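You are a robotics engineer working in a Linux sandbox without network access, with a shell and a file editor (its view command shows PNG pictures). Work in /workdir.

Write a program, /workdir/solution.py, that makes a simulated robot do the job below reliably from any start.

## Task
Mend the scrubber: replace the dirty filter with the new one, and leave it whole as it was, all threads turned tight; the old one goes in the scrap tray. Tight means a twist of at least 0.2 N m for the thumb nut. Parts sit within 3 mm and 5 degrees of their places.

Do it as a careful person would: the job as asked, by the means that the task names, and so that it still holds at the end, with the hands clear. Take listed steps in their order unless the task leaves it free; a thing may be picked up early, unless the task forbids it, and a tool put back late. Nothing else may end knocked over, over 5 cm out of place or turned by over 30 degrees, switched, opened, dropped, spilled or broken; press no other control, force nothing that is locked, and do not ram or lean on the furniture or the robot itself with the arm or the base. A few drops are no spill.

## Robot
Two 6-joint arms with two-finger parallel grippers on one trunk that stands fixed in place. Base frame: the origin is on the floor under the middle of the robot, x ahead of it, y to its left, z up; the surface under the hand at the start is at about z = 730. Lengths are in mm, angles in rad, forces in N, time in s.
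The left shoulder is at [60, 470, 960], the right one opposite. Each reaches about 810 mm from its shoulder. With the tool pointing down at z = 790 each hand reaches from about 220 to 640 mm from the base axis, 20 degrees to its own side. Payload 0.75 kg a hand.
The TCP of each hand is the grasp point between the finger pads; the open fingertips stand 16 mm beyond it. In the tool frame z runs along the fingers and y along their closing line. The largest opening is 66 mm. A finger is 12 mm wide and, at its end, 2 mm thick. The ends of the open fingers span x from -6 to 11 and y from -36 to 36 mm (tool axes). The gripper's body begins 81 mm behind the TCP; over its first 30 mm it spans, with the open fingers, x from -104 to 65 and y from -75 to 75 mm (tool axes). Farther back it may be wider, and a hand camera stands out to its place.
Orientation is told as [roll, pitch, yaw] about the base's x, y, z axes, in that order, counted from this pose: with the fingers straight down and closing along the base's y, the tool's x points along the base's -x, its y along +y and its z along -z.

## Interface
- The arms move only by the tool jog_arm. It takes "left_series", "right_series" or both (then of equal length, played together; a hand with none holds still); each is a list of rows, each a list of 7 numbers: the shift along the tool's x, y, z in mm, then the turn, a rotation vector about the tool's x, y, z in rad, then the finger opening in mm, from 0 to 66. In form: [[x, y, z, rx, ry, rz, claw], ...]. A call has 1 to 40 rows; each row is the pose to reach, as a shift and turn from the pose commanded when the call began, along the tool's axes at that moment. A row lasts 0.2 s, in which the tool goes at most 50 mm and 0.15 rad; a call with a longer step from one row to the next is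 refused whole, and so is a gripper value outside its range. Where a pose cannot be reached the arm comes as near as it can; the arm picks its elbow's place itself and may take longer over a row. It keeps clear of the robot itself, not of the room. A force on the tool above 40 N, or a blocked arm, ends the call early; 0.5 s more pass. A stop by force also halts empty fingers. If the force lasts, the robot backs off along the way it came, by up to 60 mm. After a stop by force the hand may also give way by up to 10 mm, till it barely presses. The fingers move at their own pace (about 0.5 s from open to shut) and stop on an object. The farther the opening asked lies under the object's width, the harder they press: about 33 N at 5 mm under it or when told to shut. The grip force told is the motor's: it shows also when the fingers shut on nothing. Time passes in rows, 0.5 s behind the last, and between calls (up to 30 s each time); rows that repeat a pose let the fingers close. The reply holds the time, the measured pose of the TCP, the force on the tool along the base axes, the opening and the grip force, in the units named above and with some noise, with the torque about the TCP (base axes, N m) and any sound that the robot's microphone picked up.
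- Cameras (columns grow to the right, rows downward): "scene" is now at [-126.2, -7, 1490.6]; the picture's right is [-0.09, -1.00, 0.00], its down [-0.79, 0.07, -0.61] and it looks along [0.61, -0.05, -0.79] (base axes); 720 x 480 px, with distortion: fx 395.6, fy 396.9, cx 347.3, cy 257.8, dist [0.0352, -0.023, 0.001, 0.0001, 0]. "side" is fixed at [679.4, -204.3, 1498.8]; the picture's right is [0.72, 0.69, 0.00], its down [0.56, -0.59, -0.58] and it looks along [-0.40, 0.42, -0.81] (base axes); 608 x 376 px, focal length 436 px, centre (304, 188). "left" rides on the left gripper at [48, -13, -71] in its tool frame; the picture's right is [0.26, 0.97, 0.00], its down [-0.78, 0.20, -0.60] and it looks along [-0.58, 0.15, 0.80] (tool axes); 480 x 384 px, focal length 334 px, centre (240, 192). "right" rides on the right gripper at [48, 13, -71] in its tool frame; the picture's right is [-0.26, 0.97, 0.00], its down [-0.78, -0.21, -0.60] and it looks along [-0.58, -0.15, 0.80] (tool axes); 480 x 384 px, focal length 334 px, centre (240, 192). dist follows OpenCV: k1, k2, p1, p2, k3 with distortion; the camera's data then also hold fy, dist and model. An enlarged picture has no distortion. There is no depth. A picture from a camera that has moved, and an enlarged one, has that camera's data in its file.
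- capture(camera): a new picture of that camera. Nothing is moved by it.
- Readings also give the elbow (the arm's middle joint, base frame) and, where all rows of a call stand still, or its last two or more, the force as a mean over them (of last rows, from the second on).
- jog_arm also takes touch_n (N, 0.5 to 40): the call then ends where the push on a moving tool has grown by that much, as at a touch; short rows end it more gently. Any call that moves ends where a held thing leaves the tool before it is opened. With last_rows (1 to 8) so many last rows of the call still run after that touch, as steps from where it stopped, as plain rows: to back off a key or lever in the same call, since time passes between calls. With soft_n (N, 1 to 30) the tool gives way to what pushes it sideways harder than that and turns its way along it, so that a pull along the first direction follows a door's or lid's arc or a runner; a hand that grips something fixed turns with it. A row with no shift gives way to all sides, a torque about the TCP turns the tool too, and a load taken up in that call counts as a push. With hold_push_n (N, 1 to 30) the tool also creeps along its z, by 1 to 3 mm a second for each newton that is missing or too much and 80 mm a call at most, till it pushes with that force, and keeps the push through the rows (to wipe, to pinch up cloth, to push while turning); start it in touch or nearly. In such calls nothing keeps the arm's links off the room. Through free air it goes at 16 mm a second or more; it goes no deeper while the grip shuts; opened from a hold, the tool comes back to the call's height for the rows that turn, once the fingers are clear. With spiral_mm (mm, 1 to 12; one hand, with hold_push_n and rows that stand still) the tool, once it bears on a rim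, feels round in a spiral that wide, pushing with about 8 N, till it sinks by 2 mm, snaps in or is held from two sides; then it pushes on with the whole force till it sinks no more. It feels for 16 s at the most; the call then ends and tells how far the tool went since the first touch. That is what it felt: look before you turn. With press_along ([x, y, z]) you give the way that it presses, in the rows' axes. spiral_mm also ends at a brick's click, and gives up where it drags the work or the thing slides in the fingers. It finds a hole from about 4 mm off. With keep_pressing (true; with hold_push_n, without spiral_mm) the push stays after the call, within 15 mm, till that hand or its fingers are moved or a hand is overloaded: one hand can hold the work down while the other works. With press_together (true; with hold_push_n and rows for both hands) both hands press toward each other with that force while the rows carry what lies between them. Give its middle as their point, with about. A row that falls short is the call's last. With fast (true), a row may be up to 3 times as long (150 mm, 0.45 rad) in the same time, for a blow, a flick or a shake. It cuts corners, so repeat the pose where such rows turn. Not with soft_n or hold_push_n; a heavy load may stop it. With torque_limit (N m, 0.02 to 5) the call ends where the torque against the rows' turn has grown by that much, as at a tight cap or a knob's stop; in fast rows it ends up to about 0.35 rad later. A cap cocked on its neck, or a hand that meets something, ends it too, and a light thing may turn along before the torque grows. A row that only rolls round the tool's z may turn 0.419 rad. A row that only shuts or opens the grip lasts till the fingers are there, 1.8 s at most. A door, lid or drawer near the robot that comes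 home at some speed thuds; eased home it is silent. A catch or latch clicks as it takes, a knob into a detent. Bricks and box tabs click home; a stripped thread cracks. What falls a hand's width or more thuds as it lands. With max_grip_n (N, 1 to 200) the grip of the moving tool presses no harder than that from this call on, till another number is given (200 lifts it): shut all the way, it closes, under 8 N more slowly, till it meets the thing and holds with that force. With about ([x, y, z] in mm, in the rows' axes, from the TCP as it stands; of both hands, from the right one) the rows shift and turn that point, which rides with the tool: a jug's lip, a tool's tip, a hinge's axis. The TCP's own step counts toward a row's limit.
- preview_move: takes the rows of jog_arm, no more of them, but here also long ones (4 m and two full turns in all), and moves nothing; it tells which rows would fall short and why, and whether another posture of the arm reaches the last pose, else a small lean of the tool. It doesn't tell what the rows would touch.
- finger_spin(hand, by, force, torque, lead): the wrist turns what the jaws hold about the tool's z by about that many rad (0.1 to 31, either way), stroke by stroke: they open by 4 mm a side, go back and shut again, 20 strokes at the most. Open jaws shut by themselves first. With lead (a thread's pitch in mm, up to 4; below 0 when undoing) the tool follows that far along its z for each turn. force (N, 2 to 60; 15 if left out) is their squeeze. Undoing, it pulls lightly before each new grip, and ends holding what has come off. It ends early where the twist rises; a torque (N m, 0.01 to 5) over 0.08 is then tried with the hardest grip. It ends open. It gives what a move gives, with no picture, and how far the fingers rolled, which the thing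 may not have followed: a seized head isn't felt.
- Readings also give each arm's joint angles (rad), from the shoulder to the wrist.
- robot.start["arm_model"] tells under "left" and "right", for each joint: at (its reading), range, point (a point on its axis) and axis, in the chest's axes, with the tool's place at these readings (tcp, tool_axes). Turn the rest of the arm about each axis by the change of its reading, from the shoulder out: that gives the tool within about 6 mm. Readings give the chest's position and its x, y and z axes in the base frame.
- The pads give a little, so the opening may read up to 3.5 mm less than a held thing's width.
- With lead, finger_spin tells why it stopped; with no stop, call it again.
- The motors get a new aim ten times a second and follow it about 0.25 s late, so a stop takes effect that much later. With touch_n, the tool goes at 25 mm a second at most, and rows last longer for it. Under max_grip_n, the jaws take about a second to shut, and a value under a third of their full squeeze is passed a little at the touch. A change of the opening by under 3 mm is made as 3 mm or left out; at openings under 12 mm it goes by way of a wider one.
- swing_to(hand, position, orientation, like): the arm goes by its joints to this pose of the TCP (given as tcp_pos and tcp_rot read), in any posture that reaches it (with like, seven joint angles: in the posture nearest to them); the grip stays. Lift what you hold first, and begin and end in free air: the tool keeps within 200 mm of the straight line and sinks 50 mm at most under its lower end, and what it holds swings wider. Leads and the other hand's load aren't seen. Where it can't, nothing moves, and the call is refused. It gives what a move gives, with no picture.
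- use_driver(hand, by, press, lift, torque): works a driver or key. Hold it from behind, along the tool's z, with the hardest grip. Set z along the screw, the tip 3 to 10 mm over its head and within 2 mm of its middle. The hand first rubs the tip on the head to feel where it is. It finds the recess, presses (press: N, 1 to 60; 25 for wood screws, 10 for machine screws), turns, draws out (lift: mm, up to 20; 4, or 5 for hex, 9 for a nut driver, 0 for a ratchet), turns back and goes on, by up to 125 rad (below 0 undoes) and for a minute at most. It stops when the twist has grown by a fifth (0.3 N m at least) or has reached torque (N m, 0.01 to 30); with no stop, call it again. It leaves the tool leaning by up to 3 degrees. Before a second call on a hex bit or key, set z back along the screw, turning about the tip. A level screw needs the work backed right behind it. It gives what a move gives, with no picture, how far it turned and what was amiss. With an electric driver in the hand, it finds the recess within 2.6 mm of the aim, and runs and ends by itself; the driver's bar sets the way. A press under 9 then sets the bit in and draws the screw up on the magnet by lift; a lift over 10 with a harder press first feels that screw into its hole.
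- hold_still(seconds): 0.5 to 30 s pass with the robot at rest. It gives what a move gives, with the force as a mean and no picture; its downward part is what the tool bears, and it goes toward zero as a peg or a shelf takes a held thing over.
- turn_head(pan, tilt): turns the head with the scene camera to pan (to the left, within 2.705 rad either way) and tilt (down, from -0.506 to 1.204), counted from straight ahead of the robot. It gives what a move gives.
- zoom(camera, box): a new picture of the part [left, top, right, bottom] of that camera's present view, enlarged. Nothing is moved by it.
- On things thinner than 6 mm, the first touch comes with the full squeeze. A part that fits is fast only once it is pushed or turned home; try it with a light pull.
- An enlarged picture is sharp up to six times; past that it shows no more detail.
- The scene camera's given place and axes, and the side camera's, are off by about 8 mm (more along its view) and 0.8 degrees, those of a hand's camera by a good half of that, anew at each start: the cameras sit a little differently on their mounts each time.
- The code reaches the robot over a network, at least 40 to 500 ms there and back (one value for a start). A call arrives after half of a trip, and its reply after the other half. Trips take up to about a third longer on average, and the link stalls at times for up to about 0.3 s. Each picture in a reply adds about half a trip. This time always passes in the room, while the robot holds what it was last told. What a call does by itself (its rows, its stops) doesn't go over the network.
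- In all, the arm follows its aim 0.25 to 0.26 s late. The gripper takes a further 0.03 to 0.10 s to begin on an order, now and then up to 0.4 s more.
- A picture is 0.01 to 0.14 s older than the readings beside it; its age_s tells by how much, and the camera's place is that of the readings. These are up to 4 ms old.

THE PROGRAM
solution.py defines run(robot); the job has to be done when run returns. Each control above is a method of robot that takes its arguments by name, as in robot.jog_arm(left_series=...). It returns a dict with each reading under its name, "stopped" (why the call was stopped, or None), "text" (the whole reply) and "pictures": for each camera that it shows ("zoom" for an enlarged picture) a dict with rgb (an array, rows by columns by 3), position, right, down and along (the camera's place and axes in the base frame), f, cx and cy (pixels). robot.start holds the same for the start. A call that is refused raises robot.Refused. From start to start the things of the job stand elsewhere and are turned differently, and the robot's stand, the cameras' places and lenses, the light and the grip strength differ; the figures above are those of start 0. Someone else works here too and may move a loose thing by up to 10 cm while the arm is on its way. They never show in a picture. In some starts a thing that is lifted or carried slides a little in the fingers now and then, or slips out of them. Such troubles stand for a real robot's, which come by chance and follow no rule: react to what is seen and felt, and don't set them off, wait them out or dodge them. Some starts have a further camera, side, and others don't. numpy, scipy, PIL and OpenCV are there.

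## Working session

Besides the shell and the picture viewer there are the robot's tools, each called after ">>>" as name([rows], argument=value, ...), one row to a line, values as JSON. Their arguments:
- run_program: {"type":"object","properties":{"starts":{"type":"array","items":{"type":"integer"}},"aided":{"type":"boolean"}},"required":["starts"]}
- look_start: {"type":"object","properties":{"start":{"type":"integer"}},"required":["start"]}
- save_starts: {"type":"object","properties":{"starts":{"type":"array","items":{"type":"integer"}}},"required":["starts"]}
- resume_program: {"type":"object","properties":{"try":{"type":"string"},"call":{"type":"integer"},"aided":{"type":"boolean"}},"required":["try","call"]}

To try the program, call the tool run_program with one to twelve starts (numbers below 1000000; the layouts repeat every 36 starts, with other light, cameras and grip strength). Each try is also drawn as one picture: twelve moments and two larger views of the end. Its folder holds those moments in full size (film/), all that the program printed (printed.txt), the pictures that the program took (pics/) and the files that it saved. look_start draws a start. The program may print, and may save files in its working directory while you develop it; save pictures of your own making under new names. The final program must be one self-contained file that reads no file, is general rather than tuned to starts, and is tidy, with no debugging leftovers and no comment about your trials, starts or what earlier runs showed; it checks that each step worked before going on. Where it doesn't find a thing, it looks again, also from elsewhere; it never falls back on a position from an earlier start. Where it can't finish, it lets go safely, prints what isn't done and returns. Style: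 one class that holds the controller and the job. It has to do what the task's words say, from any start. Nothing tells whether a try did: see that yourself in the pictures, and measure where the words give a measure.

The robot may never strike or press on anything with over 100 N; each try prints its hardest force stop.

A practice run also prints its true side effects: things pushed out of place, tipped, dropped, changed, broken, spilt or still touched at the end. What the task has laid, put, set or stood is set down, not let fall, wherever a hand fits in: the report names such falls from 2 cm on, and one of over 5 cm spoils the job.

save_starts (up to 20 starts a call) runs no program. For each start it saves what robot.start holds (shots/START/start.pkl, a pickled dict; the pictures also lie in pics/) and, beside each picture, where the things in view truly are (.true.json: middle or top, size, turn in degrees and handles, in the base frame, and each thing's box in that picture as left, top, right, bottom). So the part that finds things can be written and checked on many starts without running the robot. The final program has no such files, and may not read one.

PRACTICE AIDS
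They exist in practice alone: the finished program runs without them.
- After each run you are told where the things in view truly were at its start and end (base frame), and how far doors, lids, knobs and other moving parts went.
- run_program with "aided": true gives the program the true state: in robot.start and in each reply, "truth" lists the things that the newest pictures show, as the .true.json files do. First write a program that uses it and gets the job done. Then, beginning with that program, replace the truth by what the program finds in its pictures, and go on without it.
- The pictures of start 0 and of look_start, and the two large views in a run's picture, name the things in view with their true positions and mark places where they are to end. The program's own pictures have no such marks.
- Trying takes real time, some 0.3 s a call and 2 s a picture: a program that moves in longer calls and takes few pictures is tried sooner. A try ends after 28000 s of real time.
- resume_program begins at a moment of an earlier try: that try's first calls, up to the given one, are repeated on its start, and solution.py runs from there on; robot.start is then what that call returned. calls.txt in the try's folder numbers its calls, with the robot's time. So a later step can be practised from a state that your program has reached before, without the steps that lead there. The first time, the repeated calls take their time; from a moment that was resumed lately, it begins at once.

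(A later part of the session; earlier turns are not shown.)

```bash
cd /workdir/dev && cat job.py
```

```text
    # Room for the hands

    def room(self, points, skip):
        """How far these points keep from the robot, the leaflet, what is beside the board and all things but one."""
        local = apply(inv(self.scrubber.pose), points)
        x, y, z = local.T
        gaps = [np.maximum(points[:, 0] - 165, points[:, 2] - 850), 0.8 * (148 + 0.72 * z - y),
                np.maximum(285 - abs(x), z - 77), np.maximum(beyond(local, *BRACKETS), z - 8)]
        for thing in self.things:
            if thing is not skip and thing.pose is not None and not thing.lost:
                local = apply(inv(thing.pose), points)
                for *rim, _, top in self.shape_of(thing)['solids']:
                    aside = abs(beyond(local, *rim) + 1.5) - 1.5 if thing is self.tray else beyond(local, *rim)
                    gaps.append(np.maximum(aside, 2.5 * (local[:, 2] - top)))
        return np.min(gaps)

    def opening(self, thing):
        return min(thing.width + 15, 66)

    def hold_for(self, thing, lean=0.0, along=0.0):
        """The tool's pose, in the thing's frame, that grips it."""
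        tips = shift(along, 0, thing.height - thing.depth) @ hanging(0) @ frame(turn([0, lean, 0]))
        return tips @ shift(-0.4 if thing.round else -3, 0, -TIP)

    def plan_grasp(self, thing):
        """Chooses the arm, the lean and the hold for a loose thing, and turns its noted pose to face that hand."""
        turns = [level(yaw) for yaw in np.arange(0, 6.2, np.pi / 4 if thing.round else np.pi)]
        hand, plans = hand_points(self.opening(thing)), []
        for lean in (0, 0.15, -0.15, 0.3, -0.3, 0.45, 0.6):
            for arm in self.arms:
                poses = [thing.pose @ turned for turned in turns]
                for pose in sorted(poses, key=lambda pose: abs(self.posture(arm, pose @ self.hold_for(thing, lean))[5])):
                    for along in (0.8,) if thing.round else (0, -14, 14):
                        hold = self.hold_for(thing, lean, along)
                        cost = self.shortfall(arm, pose @ hold) + 3 * max(4 - self.room(apply(pose @ hold, hand), thing), 0)
                        if cost == 0:
                            thing.pose = pose
                            return arm, lean, hold
                        plans.append((cost + 10 * abs(lean), pose, (arm, lean, hold)))
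        _, thing.pose, plan = min(plans, key=lambda entry: entry[0])
        return plan

    def free_place(self, arm, blocked):
        """A free place on the board for the hand's load, as near to its wish as can be, that the left hand reaches."""
        thing, points = arm.load, grid(180, 195, 7.5).reshape(-1, 3)
        hand, places = apply(inv(arm.held), hand_points(self.opening(thing))), []
        for point in sorted(points[points[:, 1] < 60], key=lambda point: np.linalg.norm(point[:2] - thing.wish)):
            for yaw in (0.5, 1, 0, -0.5):
                place = self.scrubber.pose @ level(yaw * np.pi, point)
                body = apply(place, skin(thing))
                if (np.linalg.norm(place[:2, 3] - self.left.points[0, :2]) > 580 or body[:, 0].min() < 212
                        or apply(inv(self.scrubber.pose), body)[:, 1].min() < -215
                        or any(np.linalg.norm((place - other)[:2, 3]) < 60 for other in blocked)
                        or self.in_tray(place, -20)):
                    continue
                cost = 3 * max(16 - self.room(body, thing), 0)
                if cost < 30:
                    cost += 3 * max(10 - self.room(apply(place, hand), thing), 0)
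                if cost < 30:
                    places.append((cost + self.shortfall(arm, place @ inv(arm.held)), place))
                    if places[-1][0] == 0:
                        return place
        if not places:
            raise RuntimeError(f'there is no room for the {thing.name}')
        return min(places, key=lambda entry: entry[0])[1]

    def in_tray(self, pose, margin):
        return self.tray.pose is not None and beyond((inv(self.tray.pose) @ pose)[:3, 3], *self.tray.face) < -margin

    # Taking and leaving

    def expect(self, done, otherwise):
        if not done:
            raise InterruptedError(otherwise)

    def open_for(self, arm, thing):
        arm.gap = arm.opening = self.opening(thing)

    def close_on(self, arm, thing, pose):
        """Grips the thing that stands at this pose and takes it as the hand's load."""
        self.expect(abs(self.grip(arm, 0) + 1 - thing.width) < 4, f'the fingers did not close on the {thing.name}')
        arm.load, arm.held, thing.pose = thing, inv(self.tool(arm)) @ pose, None

    def load_pose(self, arm):
        return self.tool(arm) @ arm.held

    def pick(self, thing):
        """Takes a loose thing with the hand that suits it best."""
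        if thing.lost or thing.pose is None:
            self.search(thing)
        arm, lean, hold = self.plan_grasp(thing)
        self.rest(self.right if arm is self.left else self.left)
        self.open_for(arm, thing)
        self.travel(arm, shift(z=65) @ thing.pose @ shift(x=60 * lean - 30) @ hold)
        self.expect(self.look(arm, thing, FAR), f'the {thing.name} is no longer where it was')
        self.settle(arm, shift(z=26) @ thing.pose @ hold, 2, 4, 0.03)
        self.expect(self.look(arm, thing, NEAR), f'the {thing.name} is no longer where it was')
        self.settle(arm, shift(z=22) @ thing.pose @ hold, 2, 6, 0.03)
        self.move(arm, thing.pose @ hold, pace=4, touch_n=18)
        self.expect((self.tool(arm) - thing.pose @ hold)[2, 3] < 6, f'something is in the way of the fingers at the {thing.name}')
        self.settle(arm, thing.pose @ hold, 0.9 if thing.round else 1.5, 2, 0.03, 0.03)
        self.close_on(arm, thing, thing.pose)
        self.move(arm, shift(z=15) @ self.tool(arm), pace=5)
        self.check_hold(arm)
        return arm

    def set_down(self, arm, place):
        """Lowers the load onto a place and lets go; tells whether the way down was free."""
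        goal = place @ inv(arm.held)
        self.travel(arm, shift(z=34) @ goal)
        self.check_hold(arm)
        goal = place @ inv(arm.held)
        self.settle(arm, shift(z=30) @ goal, 3, 6, 0.04)
        for _ in range(3):
            self.lower(arm, shift(z=-8) @ goal, 7, 2.5)
            if (self.load_pose(arm) - place)[2, 3] < 5:
                self.let_go(arm)
                return True
            self.move(arm, shift(z=6) @ self.tool(arm), pace=3)
        self.move(arm, shift(z=50) @ goal, pace=8)
        return False

    def let_go(self, arm):
        self.open_for(arm, self.release(arm))
        self.grip(arm, arm.gap)
        self.move(arm, shift(z=34) @ self.tool(arm), pace=7)

    def set_aside(self, arm):
        """Sets the load down on a free place of the board."""
        thing, blocked = arm.load, []
        for _ in range(4):
            self.glance(self.tray, *[self.new] * (self.new is not thing and self.new not in self.layers))
            place = self.free_place(arm, blocked)
            if self.set_down(arm, place):
                self.expect(self.look(arm, thing, NEAR), f'the {thing.name} is not where it was set down')
                return
            blocked.append(place)
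        raise RuntimeError(f'the {thing.name} could not be set down')

    def scrap(self, arm):
        """Lays the load in the middle of the scrap tray."""
        thing = arm.load
        self.glance(self.tray)
        if self.tray.lost or self.tray.pose is None:
            self.search(self.tray)
        places = [self.tray.pose @ level(yaw, (0, 0, 4)) for yaw in (0, np.pi)]
        place = min(places, key=lambda place: self.shortfall(arm, place @ inv(arm.held)) + abs(self.posture(arm, place @ inv(arm.held))[5]))
        if not self.set_down(arm, place):
            self.tray.lost = True
            raise InterruptedError('something is in the way in the scrap tray')
        self.expect(self.look(arm, thing, NEAR), f'the {thing.name} is not where it was set down')
        if not self.look(arm, self.tray, FAR):
            self.search(self.tray)
        self.expect(self.in_tray(thing.pose, 25) and tilt_of(thing.pose) < 0.1, f'the {thing.name} does not lie in the scrap tray')

    # The layers

    def take_off(self, part):
        """Draws the top layer off the studs."""
        arm, hold = self.left, self.hold_for(part)
        self.rest(self.right)
        self.open_for(arm, part)
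        tips = STUD_TOP - self.stack_top(self.layers)
        self.travel(arm, self.on_stack(z=tips + 36 - part.height) @ hold)
        self.sight(arm)
        self.settle(arm, self.on_stack(z=20 - part.height) @ hold, 1.5, 4, 0.02)
        if not self.sight(arm):
            self.expect(not self.sight_again(), 'the scrubber has shifted')
            raise RuntimeError('the scrubber does not look as it should')
        self.settle(arm, self.on_stack(z=-part.height) @ hold, 1.0, 2)
        self.close_on(arm, part, self.on_stack(z=-part.height))
        self.layers.pop()
        self.check_hold(arm)
        self.draw_off(arm)
        self.check_hold(arm)
        return arm

    def height_on_studs(self, arm):
        return (inv(self.on_stack()) @ self.load_pose(arm))[2, 3]

    def draw_off(self, arm):
        """Lifts the layer in the hand along the studs until it is over their tips."""
        for _ in range(10):
            height = self.height_on_studs(arm)
            if height > STUD_TOP - self.stack_top(self.layers) + 6:
                return
            self.move(arm, self.on_stack(z=height + 14) @ inv(arm.held), pace=3)
        raise InterruptedError(f'the {arm.load.name} does not come off the studs')

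    def sits_well(self, arm):
        """Whether the left hand holds its load straight and deep enough to fit it."""
        off = self.hold_for(arm.load) @ arm.held
        return arm is self.left and tilt_of(off) < 0.1 and off[2, 3] > -4 and (not arm.load.round or np.hypot(*off[:2, 3]) < 3)

    def put_on(self, arm):
        """Finds the studs with the layer in the hand, slides it down them and leaves it on the stack."""
        part, tips = arm.load, STUD_TOP - self.stack_top(self.layers)

        def goal(z, aside=0j):
            return self.on_stack(z=z) @ shift(aside.real, aside.imag) @ inv(arm.held)

        self.travel(arm, goal(tips + 22))
        for aside in self.stud_shift + DABS:
            self.expect(self.check_hold(arm) and self.sits_well(arm), f'the {part.name} has slid in the fingers')
            self.dab(arm, goal(tips, aside), 8, 0.006)
            if self.height_on_studs(arm) < tips - 3.5:
                break
            self.move(arm, goal(tips + 5, aside), pace=3)
        else:
            self.set_aside(arm)
            self.sight_again()
            raise InterruptedError(f'the {part.name} did not find the studs')
        entered = inv(self.on_stack()) @ self.load_pose(arm)
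        aside = entered[0, 3] + 1j * entered[1, 3]
        for push in (8, 8, 10, 10, 12, 14, 16, 18):
            if self.height_on_studs(arm) > 1.5:
                self.lower(arm, goal(max(self.height_on_studs(arm) - 20, -6), aside), push, 2.5)
        self.check_hold(arm)
        if self.height_on_studs(arm) > 3:
            self.draw_off(arm)
            raise InterruptedError(f'the {part.name} sticks on the studs')
        self.stud_shift = (self.stud_shift + aside) / 3
        self.let_go(arm)
        self.layers.append(part)
        if not (self.sight(arm) or self.sight_again()):
            self.layers.pop().lost = True
            raise InterruptedError(f'the {part.name} does not sit on the stack')
        part.pose = None

    # The nuts

    def over_nut(self, nut, x, rise, reading):
        """The left tool's pose that grips a nut on a stud while the last joint has this reading."""
        pose = self.on_stack(x, rise) @ self.hold_for(nut)
        return pose @ level(self.posture(self.left, pose)[5] - reading)

    def reach_nut(self, nut, reading):
        """Brings the open left hand round a nut that is on its stud."""
        arm = self.left
        self.rest(self.right)
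        self.open_for(arm, nut)
        self.travel(arm, self.over_nut(nut, nut.stud, nut.rise + 30, reading))
        self.settle(arm, self.over_nut(nut, nut.stud, nut.rise + 14, reading), 2, 3)
        if not self.sight(arm):
            self.expect(not self.sight_again(), 'the scrubber has shifted')
            raise RuntimeError('the scrubber does not look as it should')
        self.centre_on(nut, reading, 0.8)

    def centre_on(self, nut, reading, across):
        self.settle(self.left, self.over_nut(nut, nut.stud, nut.rise, reading), across, 2.2, 0.1, 0.015)
        self.bear(self.left)

    def stroke(self, nut, to, **options):
        """Grips the nut and turns the last joint to this reading."""
        arm, start = self.left, self.left.q[5]
        self.roll(arm, to, 0, **options)
        if self.read(arm, 'finger_gap') < nut.width - 9:
            self.lose(nut)
        nut.rise = max(nut.rise + (arm.q[5] - start) * PITCH / (2 * np.pi), 0)

    def regrip(self, nut, reading):
        """Opens, turns back, sees how high the nut stands and follows it."""
        self.roll(self.left, reading, self.opening(nut))
        rise = self.nut_rise(nut)
        if rise is None:
            self.sight(self.left)
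            if (rise := self.nut_rise(nut)) is None:
                self.lose(nut)
        nut.rise += 0.3 * (rise - nut.rise)
        self.centre_on(nut, reading, 1.3)
        return rise

    def lose(self, nut):
        nut.pose, nut.stud, nut.lost = self.on_stack(nut.stud), None, True
        raise InterruptedError(f'the {nut.name} is not on its stud')

    def unscrew(self, nut):
        """Turns a nut off its stud and keeps it in the hand; once it is loose, a light grip does not rock the scrubber."""
        arm, x, seen = self.left, nut.stud, nut.rise
        self.reach_nut(nut, -STROKE)
        for _ in range(18):
            if seen < 0.3 or seen < 1 and nut.rise > 1.5:
                self.stroke(nut, 0.9 - STROKE, max_grip_n=200)
                self.grip(arm, self.opening(nut))
            self.stroke(nut, STROKE, max_grip_n=LIGHT)
            if nut.rise > THREAD + 0.9:
                arm.load, arm.held, nut.stud = nut, inv(self.hold_for(nut)), None
                self.grip(arm, 0)
                self.move(arm, shift(z=7) @ self.tool(arm), pace=2)
                picture = self.snap(arm)
                self.check_hold(arm, picture)
                if self.sight(arm, picture):
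                    return arm
                self.lower(arm, shift(z=-7) @ self.tool(arm))
                arm.load, nut.stud, nut.rise = None, x, THREAD - 1
            seen = self.regrip(nut, -STROKE)
        raise InterruptedError(f'the {nut.name} does not come off')

    def start_nut(self, arm, x):
        """Sets the nut in the hand on a stud; a first touch beside the hole tells how deep the nut sits in the fingers."""
        nut, tip = arm.load, STUD_TOP - self.stack_top(self.layers)

        def goal(z, aside=0j):
            tool = self.over_nut(nut, x, z, STROKE)
            return shift(*(self.on_stack(x, z) - tool @ arm.held)[:3, 3]) @ tool @ shift(aside.real, aside.imag)

        def measure(depth_doubt):
            picture = self.snap(arm)
            self.expect(self.check_hold(arm, picture, depth_doubt) and self.sits_well(arm), f'the {nut.name} has slid in the fingers')
            self.sight(arm, picture)

        self.travel(arm, goal(35))
        self.settle(arm, goal(tip + 7), 2, 3)
        measure(2)
        self.dab(arm, goal(tip, 3.2j), 8, 0.1)
        measure(2)
        self.expect(abs(self.height_on_studs(arm) - tip) < 4.5, f'the {nut.name} did not meet its stud')
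        eye = self.tool(arm) @ self.mount(arm)
        arm.held = inv(self.tool(arm)) @ at_height(nut, self.load_pose(arm), eye, self.on_stack(z=tip)[2, 3])
        for aside in np.r_[0, 0.7 * DABS[:7]]:
            self.move(arm, shift(z=5.5) @ self.tool(arm), pace=3)
            self.dab(arm, goal(tip, aside), 8, 0.1)
            measure(0.03)
            *off, rise = (inv(self.on_stack(x)) @ self.load_pose(arm))[:3, 3]
            if rise < tip - 1.3 and np.hypot(*off) < 2.5:
                arm.load, nut.stud, nut.rise = None, x, THREAD
                self.regrip(nut, STROKE)
                return
        raise InterruptedError(f'the {nut.name} did not find its stud')

    def run_down(self, nut):
        """Turns a started nut down to the fan with a light grip."""
        for _ in range(13):
            if nut.rise < 0.7:
                return
            self.stroke(nut, -STROKE, max_grip_n=LIGHT, torque_limit=0.12)
            self.regrip(nut, STROKE)
        self.set_aside(self.unscrew(nut))
        raise InterruptedError(f'the {nut.name} did not run down its thread')

    def tighten(self, nut):
        """Turns a nut with the full grip, in ever smaller steps, until the twist shows that it is tight."""
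        arm = self.left
        for _ in range(4):
            self.grip(arm, 0)
            twists, firm_since = [0.1, 0.1], None
            while arm.q[5] > 0.3 - STROKE:
                by = np.clip(0.9 * (TIGHT - max(twists[-2:])), 0.035, 0.25)
                self.play_rows(arm, [level(by / 2)] + [level(by)] * 2)
                arm.aim[5] = arm.q[5]
                twists.append(self.read(arm, 'moment')[2])
                twist, best = np.mean(twists[-2:]), np.convolve(twists, (0.5, 0.5)).max()
                firm_since = firm_since or twist > TIGHT / 2 and len(twists)
                if twist > TIGHT or firm_since and len(twists) > firm_since + 20 and best > TIGHT - 0.05:
                    self.grip(arm, self.opening(nut))
                    nut.rise = 0.0
                    rise = self.nut_rise(nut)
                    if rise is not None and rise > 1.5:
                        nut.rise = rise
                        self.reach_nut(nut, -STROKE)
                        self.set_aside(self.unscrew(nut))
                        raise InterruptedError(f'the {nut.name} bound on its thread')
                    self.move(arm, shift(z=34) @ self.tool(arm), pace=7)
                    return
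                if firm_since and len(twists) > firm_since + 20:
                    break
            self.regrip(nut, STROKE)
        raise RuntimeError(f'the {nut.name} could not be turned tight')

    # The job

    def take(self, thing):
        """The arm that holds the thing, after taking it from wherever it is."""
        for arm in self.arms:
            if arm.load is thing:
                return arm
        if thing.stud:
            return self.unscrew(thing)
        return self.take_off(thing) if thing in self.layers else self.pick(thing)

    def take_to_fit(self, thing):
        """Gets the thing straight into the left hand, by way of the board where that needs a new grip."""
        for _ in range(4):
            arm = self.take(thing)
            if self.sits_well(arm):
                return arm
            self.set_aside(arm)
        raise InterruptedError(f'the {thing.name} does not sit well in the hand')

    def fasten(self, nut, x):
        if nut.stud:
            self.reach_nut(nut, STROKE)
        else:
            self.start_nut(self.take_to_fit(nut), x)
        self.run_down(nut)
        self.tighten(nut)

    def prepare(self):
        for arm in self.arms:
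            self.rest(arm)
        self.find_scrubber()
        self.tune_cameras()

    def finish(self):
        if not self.sight_again():
            raise RuntimeError('the scrubber does not look whole')
        self.glance(self.tray)
        for arm in self.arms:
            self.rest(arm)

    def steps(self):
        left, right = self.nuts
        return [('find the scrubber', self.prepare),
                ('take off the left nut', lambda: self.set_aside(self.take(left))),
                ('take off the right nut', lambda: self.set_aside(self.take(right))),
                ('take off the fan', lambda: self.set_aside(self.take(self.fan))),
                ('take off the cartridge', lambda: self.set_aside(self.take(self.cartridge))),
                ('lay the dirty filter in the scrap tray', lambda: self.scrap(self.take(self.old))),
                ('fit the new filter', lambda: self.put_on(self.take_to_fit(self.new))),
                ('fit the cartridge', lambda: self.put_on(self.take_to_fit(self.cartridge))),
                ('fit the fan', lambda: self.put_on(self.take_to_fit(self.fan))),
                ('tighten the left nut', lambda: self.fasten(left, -STUD)),
                ('tighten the right nut', lambda: self.fasten(right, STUD)),
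                ('check the work', self.finish)]

    def back_off(self):
        """Opens hands that have no load and lifts them off the work."""
        for arm in self.arms:
            if self.tool(arm)[2, 3] < self.state[26] + 135:
                if not arm.load:
                    self.grip(arm, arm.opening)
                self.move(arm, shift(z=40) @ self.tool(arm), pace=4)

    def attempt(self, step):
        for tries in range(8):
            try:
                if tries:
                    self.back_off()
                return step()
            except InterruptedError as trouble:
                print(f'Trying again: {trouble}.')
        raise RuntimeError('it went wrong too often')

    def give_up(self):
        """Sets down what the hands hold and takes them out of the way."""
        for action in (self.back_off, lambda: [self.set_aside(arm) for arm in self.arms if arm.load],
                       lambda: [self.rest(arm) for arm in self.arms]):
            try:
                action()
            except (InterruptedError, RuntimeError, self.robot.Refused) as trouble:
                print(f'While letting go: {trouble}.')

    def run(self):
        steps = self.steps()
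        for index, (_, step) in enumerate(steps):
            try:
                self.attempt(step)
            except (RuntimeError, self.robot.Refused) as trouble:
                self.give_up()
                print(f'Stopped because {trouble}. Not done: {"; ".join(name for name, _ in steps[index:])}.')
                return
        print('The scrubber has its new filter, both nuts are tight and the dirty filter lies in the scrap tray.')
```

```bash
cd /workdir/dev && cat eye.py; cat devmain.py; cat m.py mk.sh tr.sh
```

```text
    # The eyes

    def mount(self, arm, state=None):
        return nudged(arm.mount, (self.state if state is None else state)[arm.index + 6:arm.index + 12])

    def eye(self, arm, q, state):
        return self.forward(arm, q + state[arm.index:arm.index + 6])[0] @ self.mount(arm, state)

    def masked(self, picture, *clouds):
        """A copy of the picture without the parts that these clouds of points (camera's frame) cover."""
        mask = np.zeros(picture['rgb'].shape[:2], np.uint8)
        for cloud in clouds:
            cv2.fillConvexPoly(mask, cv2.convexHull(pixels(picture, cloud).astype(np.int32)), 1)
        mask = cv2.dilate(mask, np.ones((7, 7), np.uint8)) > 0
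        return {**picture, 'mask': mask | picture.get('mask', False), 'field': None}

    def snap(self, arm):
        """A picture of a hand's camera, with the joint readings at it and the fingers masked."""
        picture = dict(self.call('capture', camera=arm.hand)['pictures'][arm.hand])
        picture['q'] = self.joints_for(arm, camera_of(picture) @ inv(arm.told_mount), arm.q, 0.002)
        picture['eye'] = self.eye(arm, picture['q'], self.state)
        fingers = [np.vstack([finger_corners(self.read(arm, 'finger_gap'), side, back) for back in (0, 60)]) for side in (-1, 1)]
        return self.masked(picture, *(apply(inv(arm.mount), finger) for finger in fingers))

    def overview(self, camera, plane, half_sides):
        """An enlarged picture of a level area, from the scene camera or the side camera."""
        whole = self.scene if camera == 'scene' else self.robot.start['pictures'][camera]
        corners = np.array([(x * half_sides[0], y * half_sides[1], z) for x in (-1, 1) for y in (-1, 1) for z in (0, 60)])
        uv = np.clip(pixels(whole, apply(inv(camera_of(whole)) @ plane, corners)), 0, whole['rgb'].shape[1::-1])
        box = [int(edge) for edge in (*uv.min(0), *uv.max(0))]
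        picture = dict(self.call('zoom', camera=camera, box=box)['pictures']['zoom'])
        picture['eye'] = shift(*self.camera_shifts.get(camera, ())) @ camera_of(picture)
        return picture

    def view(self, arm, pose, height, swing=0.0):
        """Brings a hand's camera to look at a place, from the side of the arm's shoulder but for the swing."""
        self.rest(self.right if arm is self.left else self.left)
        way = pose[:2, 3] - arm.points[0, :2]
        yaw, back = np.arctan2(way[1], way[0]) + swing, max(30, np.linalg.norm(way) - 560)
        self.travel(arm, hanging(yaw, (*pose[:2, 3] - back * np.array([np.cos(yaw), np.sin(yaw)]), self.state[26] + height)))

    def shape_of(self, thing):
        if thing is not self.scrubber:
            return thing.shape
        solids, marks, z = list(thing.shape['solids']), thing.shape['marks'], self.stack_top([])
        for layer in self.layers:
            solids += [(*solid[:4], solid[4] + z, solid[5] + z) for solid in layer.shape['solids']]
            marks, z = [(*layer.window, layer.height + z)], z + layer.height
        for nut in self.nuts:
            if nut.stud:
                solids += [(nut.stud, *solid[1:4], solid[4] + z + nut.rise, solid[5] + z + nut.rise) for solid in nut.shape['solids']]
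                marks = marks + [(nut.stud, *mark[1:4], mark[4] + z + nut.rise) for mark in nut.shape['marks']]
        solids += [(*disc(3, x), z, STUD_TOP - 1) for x in (-STUD, STUD) if x not in [nut.stud for nut in self.nuts]]
        return dict(solids=solids, marks=marks)

    def stack_top(self, layers):
        return self.scrubber.shape['solids'][-1][5] + sum(layer.height for layer in layers)

    def on_stack(self, x=0.0, z=0.0):
        return self.scrubber.pose @ shift(x, 0, self.stack_top(self.layers) + z)

    def note_scrubber(self, state):
        self.state, self.scrubber.pose = state, level(state[27], state[24:27])

    def sight(self, arm, picture=None):
        """Finds the scrubber as it should be, and learns its place and the arm's errors; tells whether it was there."""
        picture = picture or self.snap(arm)
        if arm.load:
            picture = self.masked(picture, apply(inv(self.mount(arm)) @ arm.held, skin(arm.load)))
        drift = np.zeros(len(self.state))
        drift[arm.index:arm.index + 6], drift[24:] = 0.0006, (0.5, 0.5, 0, 0.005)
        self.doubt += np.diag(drift ** 2)

        def expected(state):
            return inv(self.eye(arm, picture['q'], state)) @ level(state[27], state[24:27])

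        def slopes(state):
            pose = expected(state)
            return np.array([misfit(expected(state + 1e-4 * unit), pose) for unit in np.eye(len(state))]).T / 1e-4

        guess, slope = expected(self.state), slopes(self.state)
        axes = np.kron(np.eye(2), guess[:3, :3])
        spread = np.sqrt(np.diag(axes.T @ slope @ self.doubt @ slope.T @ axes)) + np.repeat([1.5, 0.008], 3)
        if spread[:2].max() > 15 and self.fan in self.layers:
            guess[:3, 3] = coloured_spots(picture, guess, (130, 130), self.scrubber, 1)[0][1][:3, 3]
            spread = np.minimum(spread, (8, 8, 14, 1, 1, 1))
        fit = locate(picture, guess, self.shape_of(self.scrubber), spread, self.scrubber.share + 0.15)
        noise = 4 * inv(fit.firmness + np.eye(6) * 1e-3) + np.diag(np.repeat([0.3, 0.003], 3) ** 2)
        state = self.state
        for _ in range(3):
            slope = slopes(state)
            error, weight = misfit(fit.pose, expected(state)) + slope @ (state - self.state), inv(slope @ self.doubt @ slope.T + noise)
            gain = self.doubt @ slope.T @ weight
            state = self.state + gain @ error
        self.surprise = error @ weight @ error
        if fit.share < self.scrubber.share or self.surprise > 50:
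            return False
        self.doubt -= gain @ slope @ self.doubt
        self.note_scrubber(state)
        return True

    def sight_again(self):
        """Looks at the scrubber from other sides, ready to find it shifted; tells whether it was there."""
        for swing in (0, 1.2, -1.2):
            self.view(self.left, self.scrubber.pose, 150, swing)
            if self.sight(self.left):
                return True
            self.doubt[24:, 24:] += np.diag([6, 6, 0, 0.06]) ** 2
        return False

    def look(self, arm, thing, spread):
        """Finds a loose thing near its noted pose with a hand's camera; tells whether it was there."""
        picture = self.snap(arm)
        if thing is self.tray and self.old.pose is not None:
            picture = self.masked(picture, apply(inv(picture['eye']) @ self.old.pose, skin(self.old)))
        guess, spread = inv(picture['eye']) @ thing.pose, (*spread[:5], 0.001 if thing.round else spread[5])
        fit = locate(picture, guess, thing.shape, spread, thing.share + 0.1)
        thing.lost = fit.share < thing.share or np.square(misfit(inv(guess) @ fit.pose, np.eye(4)) / spread)[:5].sum() > 22
        if not thing.lost:
            pose = picture['eye'] @ fit.pose
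            thing.pose = level(yaw_of(pose), pose[:3, 3]) if tilt_of(pose) < 0.04 else pose
            if thing.round and abs(pose[2, 3] - self.state[26]) < 5 and not self.in_tray(pose, 0):
                thing.pose = at_height(thing, thing.pose, picture['eye'], (pose[2, 3] + 2 * self.state[26]) / 3)
        return not thing.lost

    def check_hold(self, arm, picture=None, depth_doubt=3):
        """Measures how the hand holds its load; tells whether the load could be made out."""
        picture, thing = picture or self.snap(arm), arm.load
        for slack in (1, 3):
            spread = np.array((2, 1, depth_doubt, 0.02, 0.06, 0.001) if thing.round else (4, 1.2, depth_doubt, 0.03, 0.06, 0.03))
            fit = locate(picture, inv(self.mount(arm)) @ arm.held, thing.shape, spread * (slack, 1, slack, 1, slack, 1))
            if fit.share > thing.share:
                arm.held = self.mount(arm) @ fit.pose
                return True
        self.grip(arm, 0)
        return False

    def nut_rise(self, nut):
        """How far the nut on its stud is seen to stand over the fan, or None."""
        picture = self.snap(self.left)
        seat = inv(picture['eye']) @ self.on_stack(nut.stud)
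        fit = locate(picture, seat @ shift(z=nut.rise), nut.shape, (0.8, 0.8, 2.5, 0.01, 0.01, 0.001))
        return (inv(seat) @ fit.pose)[2, 3] if fit.share > nut.share else None

    def spots(self, picture, thing, plane, half_sides):
        """Poses on a level area where the picture seems to show the thing, the likeliest first."""
        eye, found = picture['eye'], []
        for other in self.things:
            if other not in (thing, self.tray) and other.pose is not None and not other.lost and thing is not self.scrubber:
                for *rim, low, top in self.shape_of(other)['solids']:
                    cloud = apply(other.pose, np.vstack([ring(*rim, z, 8.0)[:, :3] for z in (low, top)]))
                    if cloud[:, 2].max() > plane[2, 3] + 6:
                        picture = self.masked(picture, apply(inv(eye), cloud))
        for score, pose in coloured_spots(picture, inv(eye) @ plane, half_sides, thing):
            if score > 0.12:
                fit = locate(picture, pose, self.shape_of(thing), (4, 4, 1, 0.005, 0.005, 0.001 if thing.round else 0.08))
                found.append(SimpleNamespace(pose=level(yaw_of(eye @ fit.pose), (eye @ fit.pose)[:3, 3]), merit=score * fit.share))
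        for spot in found:
            if thing.pose is not None and np.cos(yaw_of(spot.pose) - yaw_of(thing.pose)) < 0:
                spot.pose = spot.pose @ level(np.pi)
        return sorted(found, key=lambda spot: -spot.merit)

    def find_scrubber(self):
        """Finds the scrubber on the table, and learns the errors of both arms by it."""
        area, doubt = (shift(430, 40, self.state[26]), (250, 400)), self.doubt.copy()
        for camera, pan in (('scene', 0.05), ('side', 0.05), ('scene', 0.45), ('scene', -0.35)):
            if camera not in self.robot.start['pictures']:
                continue
            self.call('turn_head', pan=pan, tilt=0.95)
            self.scene = self.call('capture', camera='scene')['pictures']['scene']
            for spot in self.spots(self.overview(camera, *area), self.scrubber, *area):
                if spot.merit < 0.13:
                    continue
                self.doubt = doubt.copy()
                self.note_scrubber(np.r_[np.zeros(24), spot.pose[:2, 3], area[0][2, 3], wrapped(yaw_of(spot.pose) + np.pi / 2, np.pi) - np.pi / 2])
                if self.survey(self.left, (1.8, 190), (0.3, 150), (-1.3, 140)) >= 2:
                    if self.survey(self.right, (0.4, 200), (-0.3, 170)) < 2:
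                        self.survey(self.right, (1.0, 170), (0, 220))
                    return
                self.rest(self.left)
        raise RuntimeError('the scrubber was not found')

    def tune_cameras(self):
        """Learns by the scrubber how far off the fixed cameras are."""
        for camera, picture in self.overviews():
            for spot in self.spots(picture, self.scrubber, *self.board())[:1]:
                if np.linalg.norm(off := (self.scrubber.pose - spot.pose)[:3, 3]) < 45:
                    self.camera_shifts[camera] = off

    def survey(self, arm, *views):
        """Sights the scrubber from several sides and heights; tells how often it was seen."""
        seen = 0
        for swing, height in views:
            self.view(arm, self.scrubber.pose, height, swing)
            seen += self.sight(arm)
        return seen

    def board(self):
        """The middle and the half sides of the part of the board that lies before the leaflet."""
        return self.scrubber.pose @ shift(y=-45), (240, 190)

    def glance(self, *things):
        """Notes where the scene camera now sees these things; those that it does not see keep their places."""
        picture = self.overview('scene', *self.board())
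        for thing in things:
            spots = self.spots(picture, thing, *self.board())
            if spots and spots[0].merit > 0.17:
                thing.pose, thing.lost = spots[0].pose, False

    def overviews(self):
        """The fixed cameras and their pictures of the board, with the hands out of the way."""
        for arm in self.arms:
            self.rest(arm)
        for camera in ('scene', 'side'):
            if camera in self.robot.start['pictures']:
                yield camera, self.overview(camera, *self.board())

    def outlooks(self):
        """Pictures of the board, from the fixed cameras first and then from the hands."""
        yield from [picture for _, picture in self.overviews()]
        for x, y in ((0, 0), (-130, 40), (-130, -110), (0, -120), (130, -110), (130, 40)):
            place = self.scrubber.pose @ shift(x, y)
            self.view(self.nearest_arm(place), place, 180)
            yield self.snap(self.nearest_arm(place))

    def nearest_arm(self, pose):
        left, right = (np.linalg.norm(pose[:2, 3] - arm.points[0, :2]) for arm in self.arms)
        return self.left if left < max(right, 620) else self.right

    def search(self, thing):
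        """Finds a thing that is not where it was noted."""
        for picture in self.outlooks():
            for spot in self.spots(picture, thing, *self.board())[:2]:
                thing.pose, arm = spot.pose, self.nearest_arm(spot.pose)
                self.view(arm, thing.pose, 110)
                if self.look(arm, thing, FAR) or self.look(arm, thing, ASKEW):
                    return
        raise RuntimeError(f'the {thing.name} was not found')



import pickle, os, time, traceback
np.set_printoptions(precision=1, suppress=True, linewidth=200)
NAMES = {'air scrubber base': 'base', 'scrap tray': 'tray', 'scrubber fan': 'fan', 'carbon cartridge': 'cart', 'dirty filter': 'old', 'filter': 'new', 'thumb nut': 'nut'}
LOG, TRUTH, COUNT, LASTFIT, SHOWN, LINES = [], {}, [0], [None], {}, []
_locate, _print = locate, print
def print(*a): LINES.append('>>> ' + ' '.join(map(str, a))); _print('%d' % COUNT[0], *a)
def locate(picture, guess, shape, spread, *a):
    fit = _locate(picture, guess, shape, spread, *a)
    LASTFIT[0] = fit; fit.off = misfit(inv(guess) @ fit.pose, np.eye(4)) * [1, 1, 1, 57.3, 57.3, 57.3]; fit.id = len([1 for l in LOG if l[0] == 'fit'])
    LOG.append(('fit', dict(fit=vars(fit), guess=guess, shape=shape, spread=spread, call=COUNT[0], pic={k: (np.packbits(v) if k == 'mask' else v) for k, v in picture.items() if k not in ('soft', 'field', 'rgb')}), {}))
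    return fit
def fs():
    f = LASTFIT[0]; return '#%d %.2f %s' % (f.id, f.share, f.off)
def ps(p): return '%s y%.0f t%.1f' % (p[:3, 3], np.degrees(yaw_of(p)), np.degrees(tilt_of(p)))
D = [1, 1, 1, 57.3, 57.3, 57.3]
class Dev(Job):
    depth = 0
    def say(self, *a): LINES.append(' '.join(map(str, ('%d t%.0f' % (COUNT[0], self.reply['time']), *a))))
    def call(self, name, **arguments):
        reply = super().call(name, **arguments); COUNT[0] += 1
        LOG.append((name, arguments, {k: v for k, v in reply.items() if k != 'pictures'}))
        if reply.get('stopped'): self.say('STOP', reply['stopped'].replace('stopped in ', '').replace('the force on the tool changed by as much as was asked', 'touch').split('; the commanded')[0][:150])
        for w in ('thud', 'crack', 'click'):
            if w in reply.get('text', ''): self.say('SOUND', w)
        if reply.get('truth'): self.truths(reply['truth'])
        return reply
    def truths(self, truth):
        out = []
        for n, short in NAMES.items():
            now = [(*map(int, t['centre']), int(t['yaw']), int(t['tilt'])) for t in truth if t['name'] == n]
            new = [v for v in now if not any(abs(np.subtract(v, w)).max() <= 1 for w in SHOWN.get(n, []))]
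            if new: out.append('%s %s' % (short, ' '.join(','.join(map(str, v)) for v in new))); SHOWN[n] = now if len(now) > 1 or short != 'nut' else (SHOWN.get(n, []) + now)[-2:]
        if out: self.say('   TRUE', '; '.join(out))
    def sight(self, arm, *a, **k):
        r = super().sight(arm, *a, **k)
        self.say('sight', arm.hand, r, fs(), 's%.0f' % self.surprise, self.state[24:27], '%.1f' % np.degrees(self.state[27]), np.round(self.bias(arm) * 1e3).astype(int), (inv(self.on_stack()) @ self.load_pose(arm))[:3, 3] if arm.load else ''); return r
    def look(self, arm, thing, *a, **k):
        r = super().look(arm, thing, *a, **k); self.say('look', arm.hand, thing.name, r, fs(), ps(thing.pose)); return r
    def check_hold(self, arm, *a, **k):
        r = super().check_hold(arm, *a, **k); off = self.hold_for(arm.load) @ arm.held
        self.say('hold', arm.load.name, r, fs(), misfit(off, np.eye(4)) * D); return r
    def nut_rise(self, nut):
        r = super().nut_rise(nut); self.say('rise', r if r is None else round(r, 2), 'exp %.2f' % nut.rise, fs()); return r
    def spots(self, picture, thing, *a):
        r = super().spots(picture, thing, *a); self.say('spots', thing.name, '; '.join('%.2f %s' % (s.merit, ps(s.pose)) for s in r)); return r
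    def plan_grasp(self, thing):
        r = super().plan_grasp(thing); self.say('plan', thing.name, r[0].hand, r[1], r[2][:3, 3], ps(thing.pose)); return r
    def free_place(self, arm, *a):
        r = super().free_place(arm, *a); self.say('place', arm.load.name, ps(r)); return r
    def settle(self, arm, goal, *a, **k):
        n = COUNT[0]; self.depth += 1
        try: r = super().settle(arm, goal, *a, **k)
        finally: self.depth -= 1
        if COUNT[0] > n: self.say('settle', COUNT[0] - n, r, misfit(goal, self.tool(arm)) * D)
        return r
    def move(self, arm, *goals, **k):
        r = super().move(arm, *goals, **k)
        if not self.depth and k.get('pace', 22) < 7: self.say('move', 'press' * k.get('pressing', 0), self.tool(arm)[:3, 3], misfit(goals[-1], self.tool(arm)) * D, self.read(arm, 'wrist_force'))
        return r
    def dab(self, arm, goal, *a):
        super().dab(arm, goal, *a); self.say('dab', misfit(goal, self.tool(arm)) * D, self.read(arm, 'wrist_force'), 'h %.1f' % self.height_on_studs(arm))
    def play_rows(self, arm, aims, **k):
        r = super().play_rows(arm, aims, **k)
        if all(abs(a[:3, 3]).max() < 1e-9 for a in aims) and arm.gap < 20: self.say('roll', 'J7 %.3f' % arm.q[5], 'gap', self.read(arm, 'finger_gap'), self.read(arm, 'grasp_force'), 'F', self.read(arm, 'wrist_force'), 'M', self.read(arm, 'moment')[2], self.tool(arm)[:3, 3])
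        return r
    def steps(self):
        out = []
        for i, (name, step) in list(enumerate(super().steps()))[FIRST:LAST + 1]:
            def wrapped_step(i=i, name=name, step=step):
                self.say('=====', i, name)
                pickle.dump((COUNT[0], {k: v for k, v in vars(self).items() if k != 'robot'}), open('ck_%d_%d.pkl' % (i, COUNT[0]), 'wb'))
                return step()
            out.append((name, wrapped_step))
        return out
def run(robot):
    if RESUME:
        j = Dev.__new__(Dev); COUNT[0], d = pickle.load(open(RESUME, 'rb')); vars(j).update(d); j.robot = robot
    else:
        j = Dev(robot); j.truths(robot.start.get('truth', []))
    try: j.run()
    except Exception: print(traceback.format_exc())
    finally:
        print('t', j.reply['time'], 'cpu %.0f' % time.process_time())
        pickle.dump(LOG, open('log.pkl', 'wb')); open('trace.txt', 'w').write('\n'.join(LINES) + '\n')
RESUME, FIRST, LAST = None, 0, 11
#!/bin/bash
cd /workdir/dev; cat see.py cat.py ctl.py eye.py job.py > lib.py; cat lib.py devmain.py $1 > ../solution.py; python -c "import ast;ast.parse(open('../solution.py').read())"
#!/bin/bash
# tr.sh run from to : trace lines between call numbers
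awk -v a=$2 -v b=$3 '{ if ($1 ~ /^[0-9]+$/) c=$1; if (c>=a && c<=b) print }' /workdir/runs/$1*/trace.txt | sed 's/  */ /g; s/\[ /[/g; s/ \]/]/g' | cut -c1-${4:-170}
```

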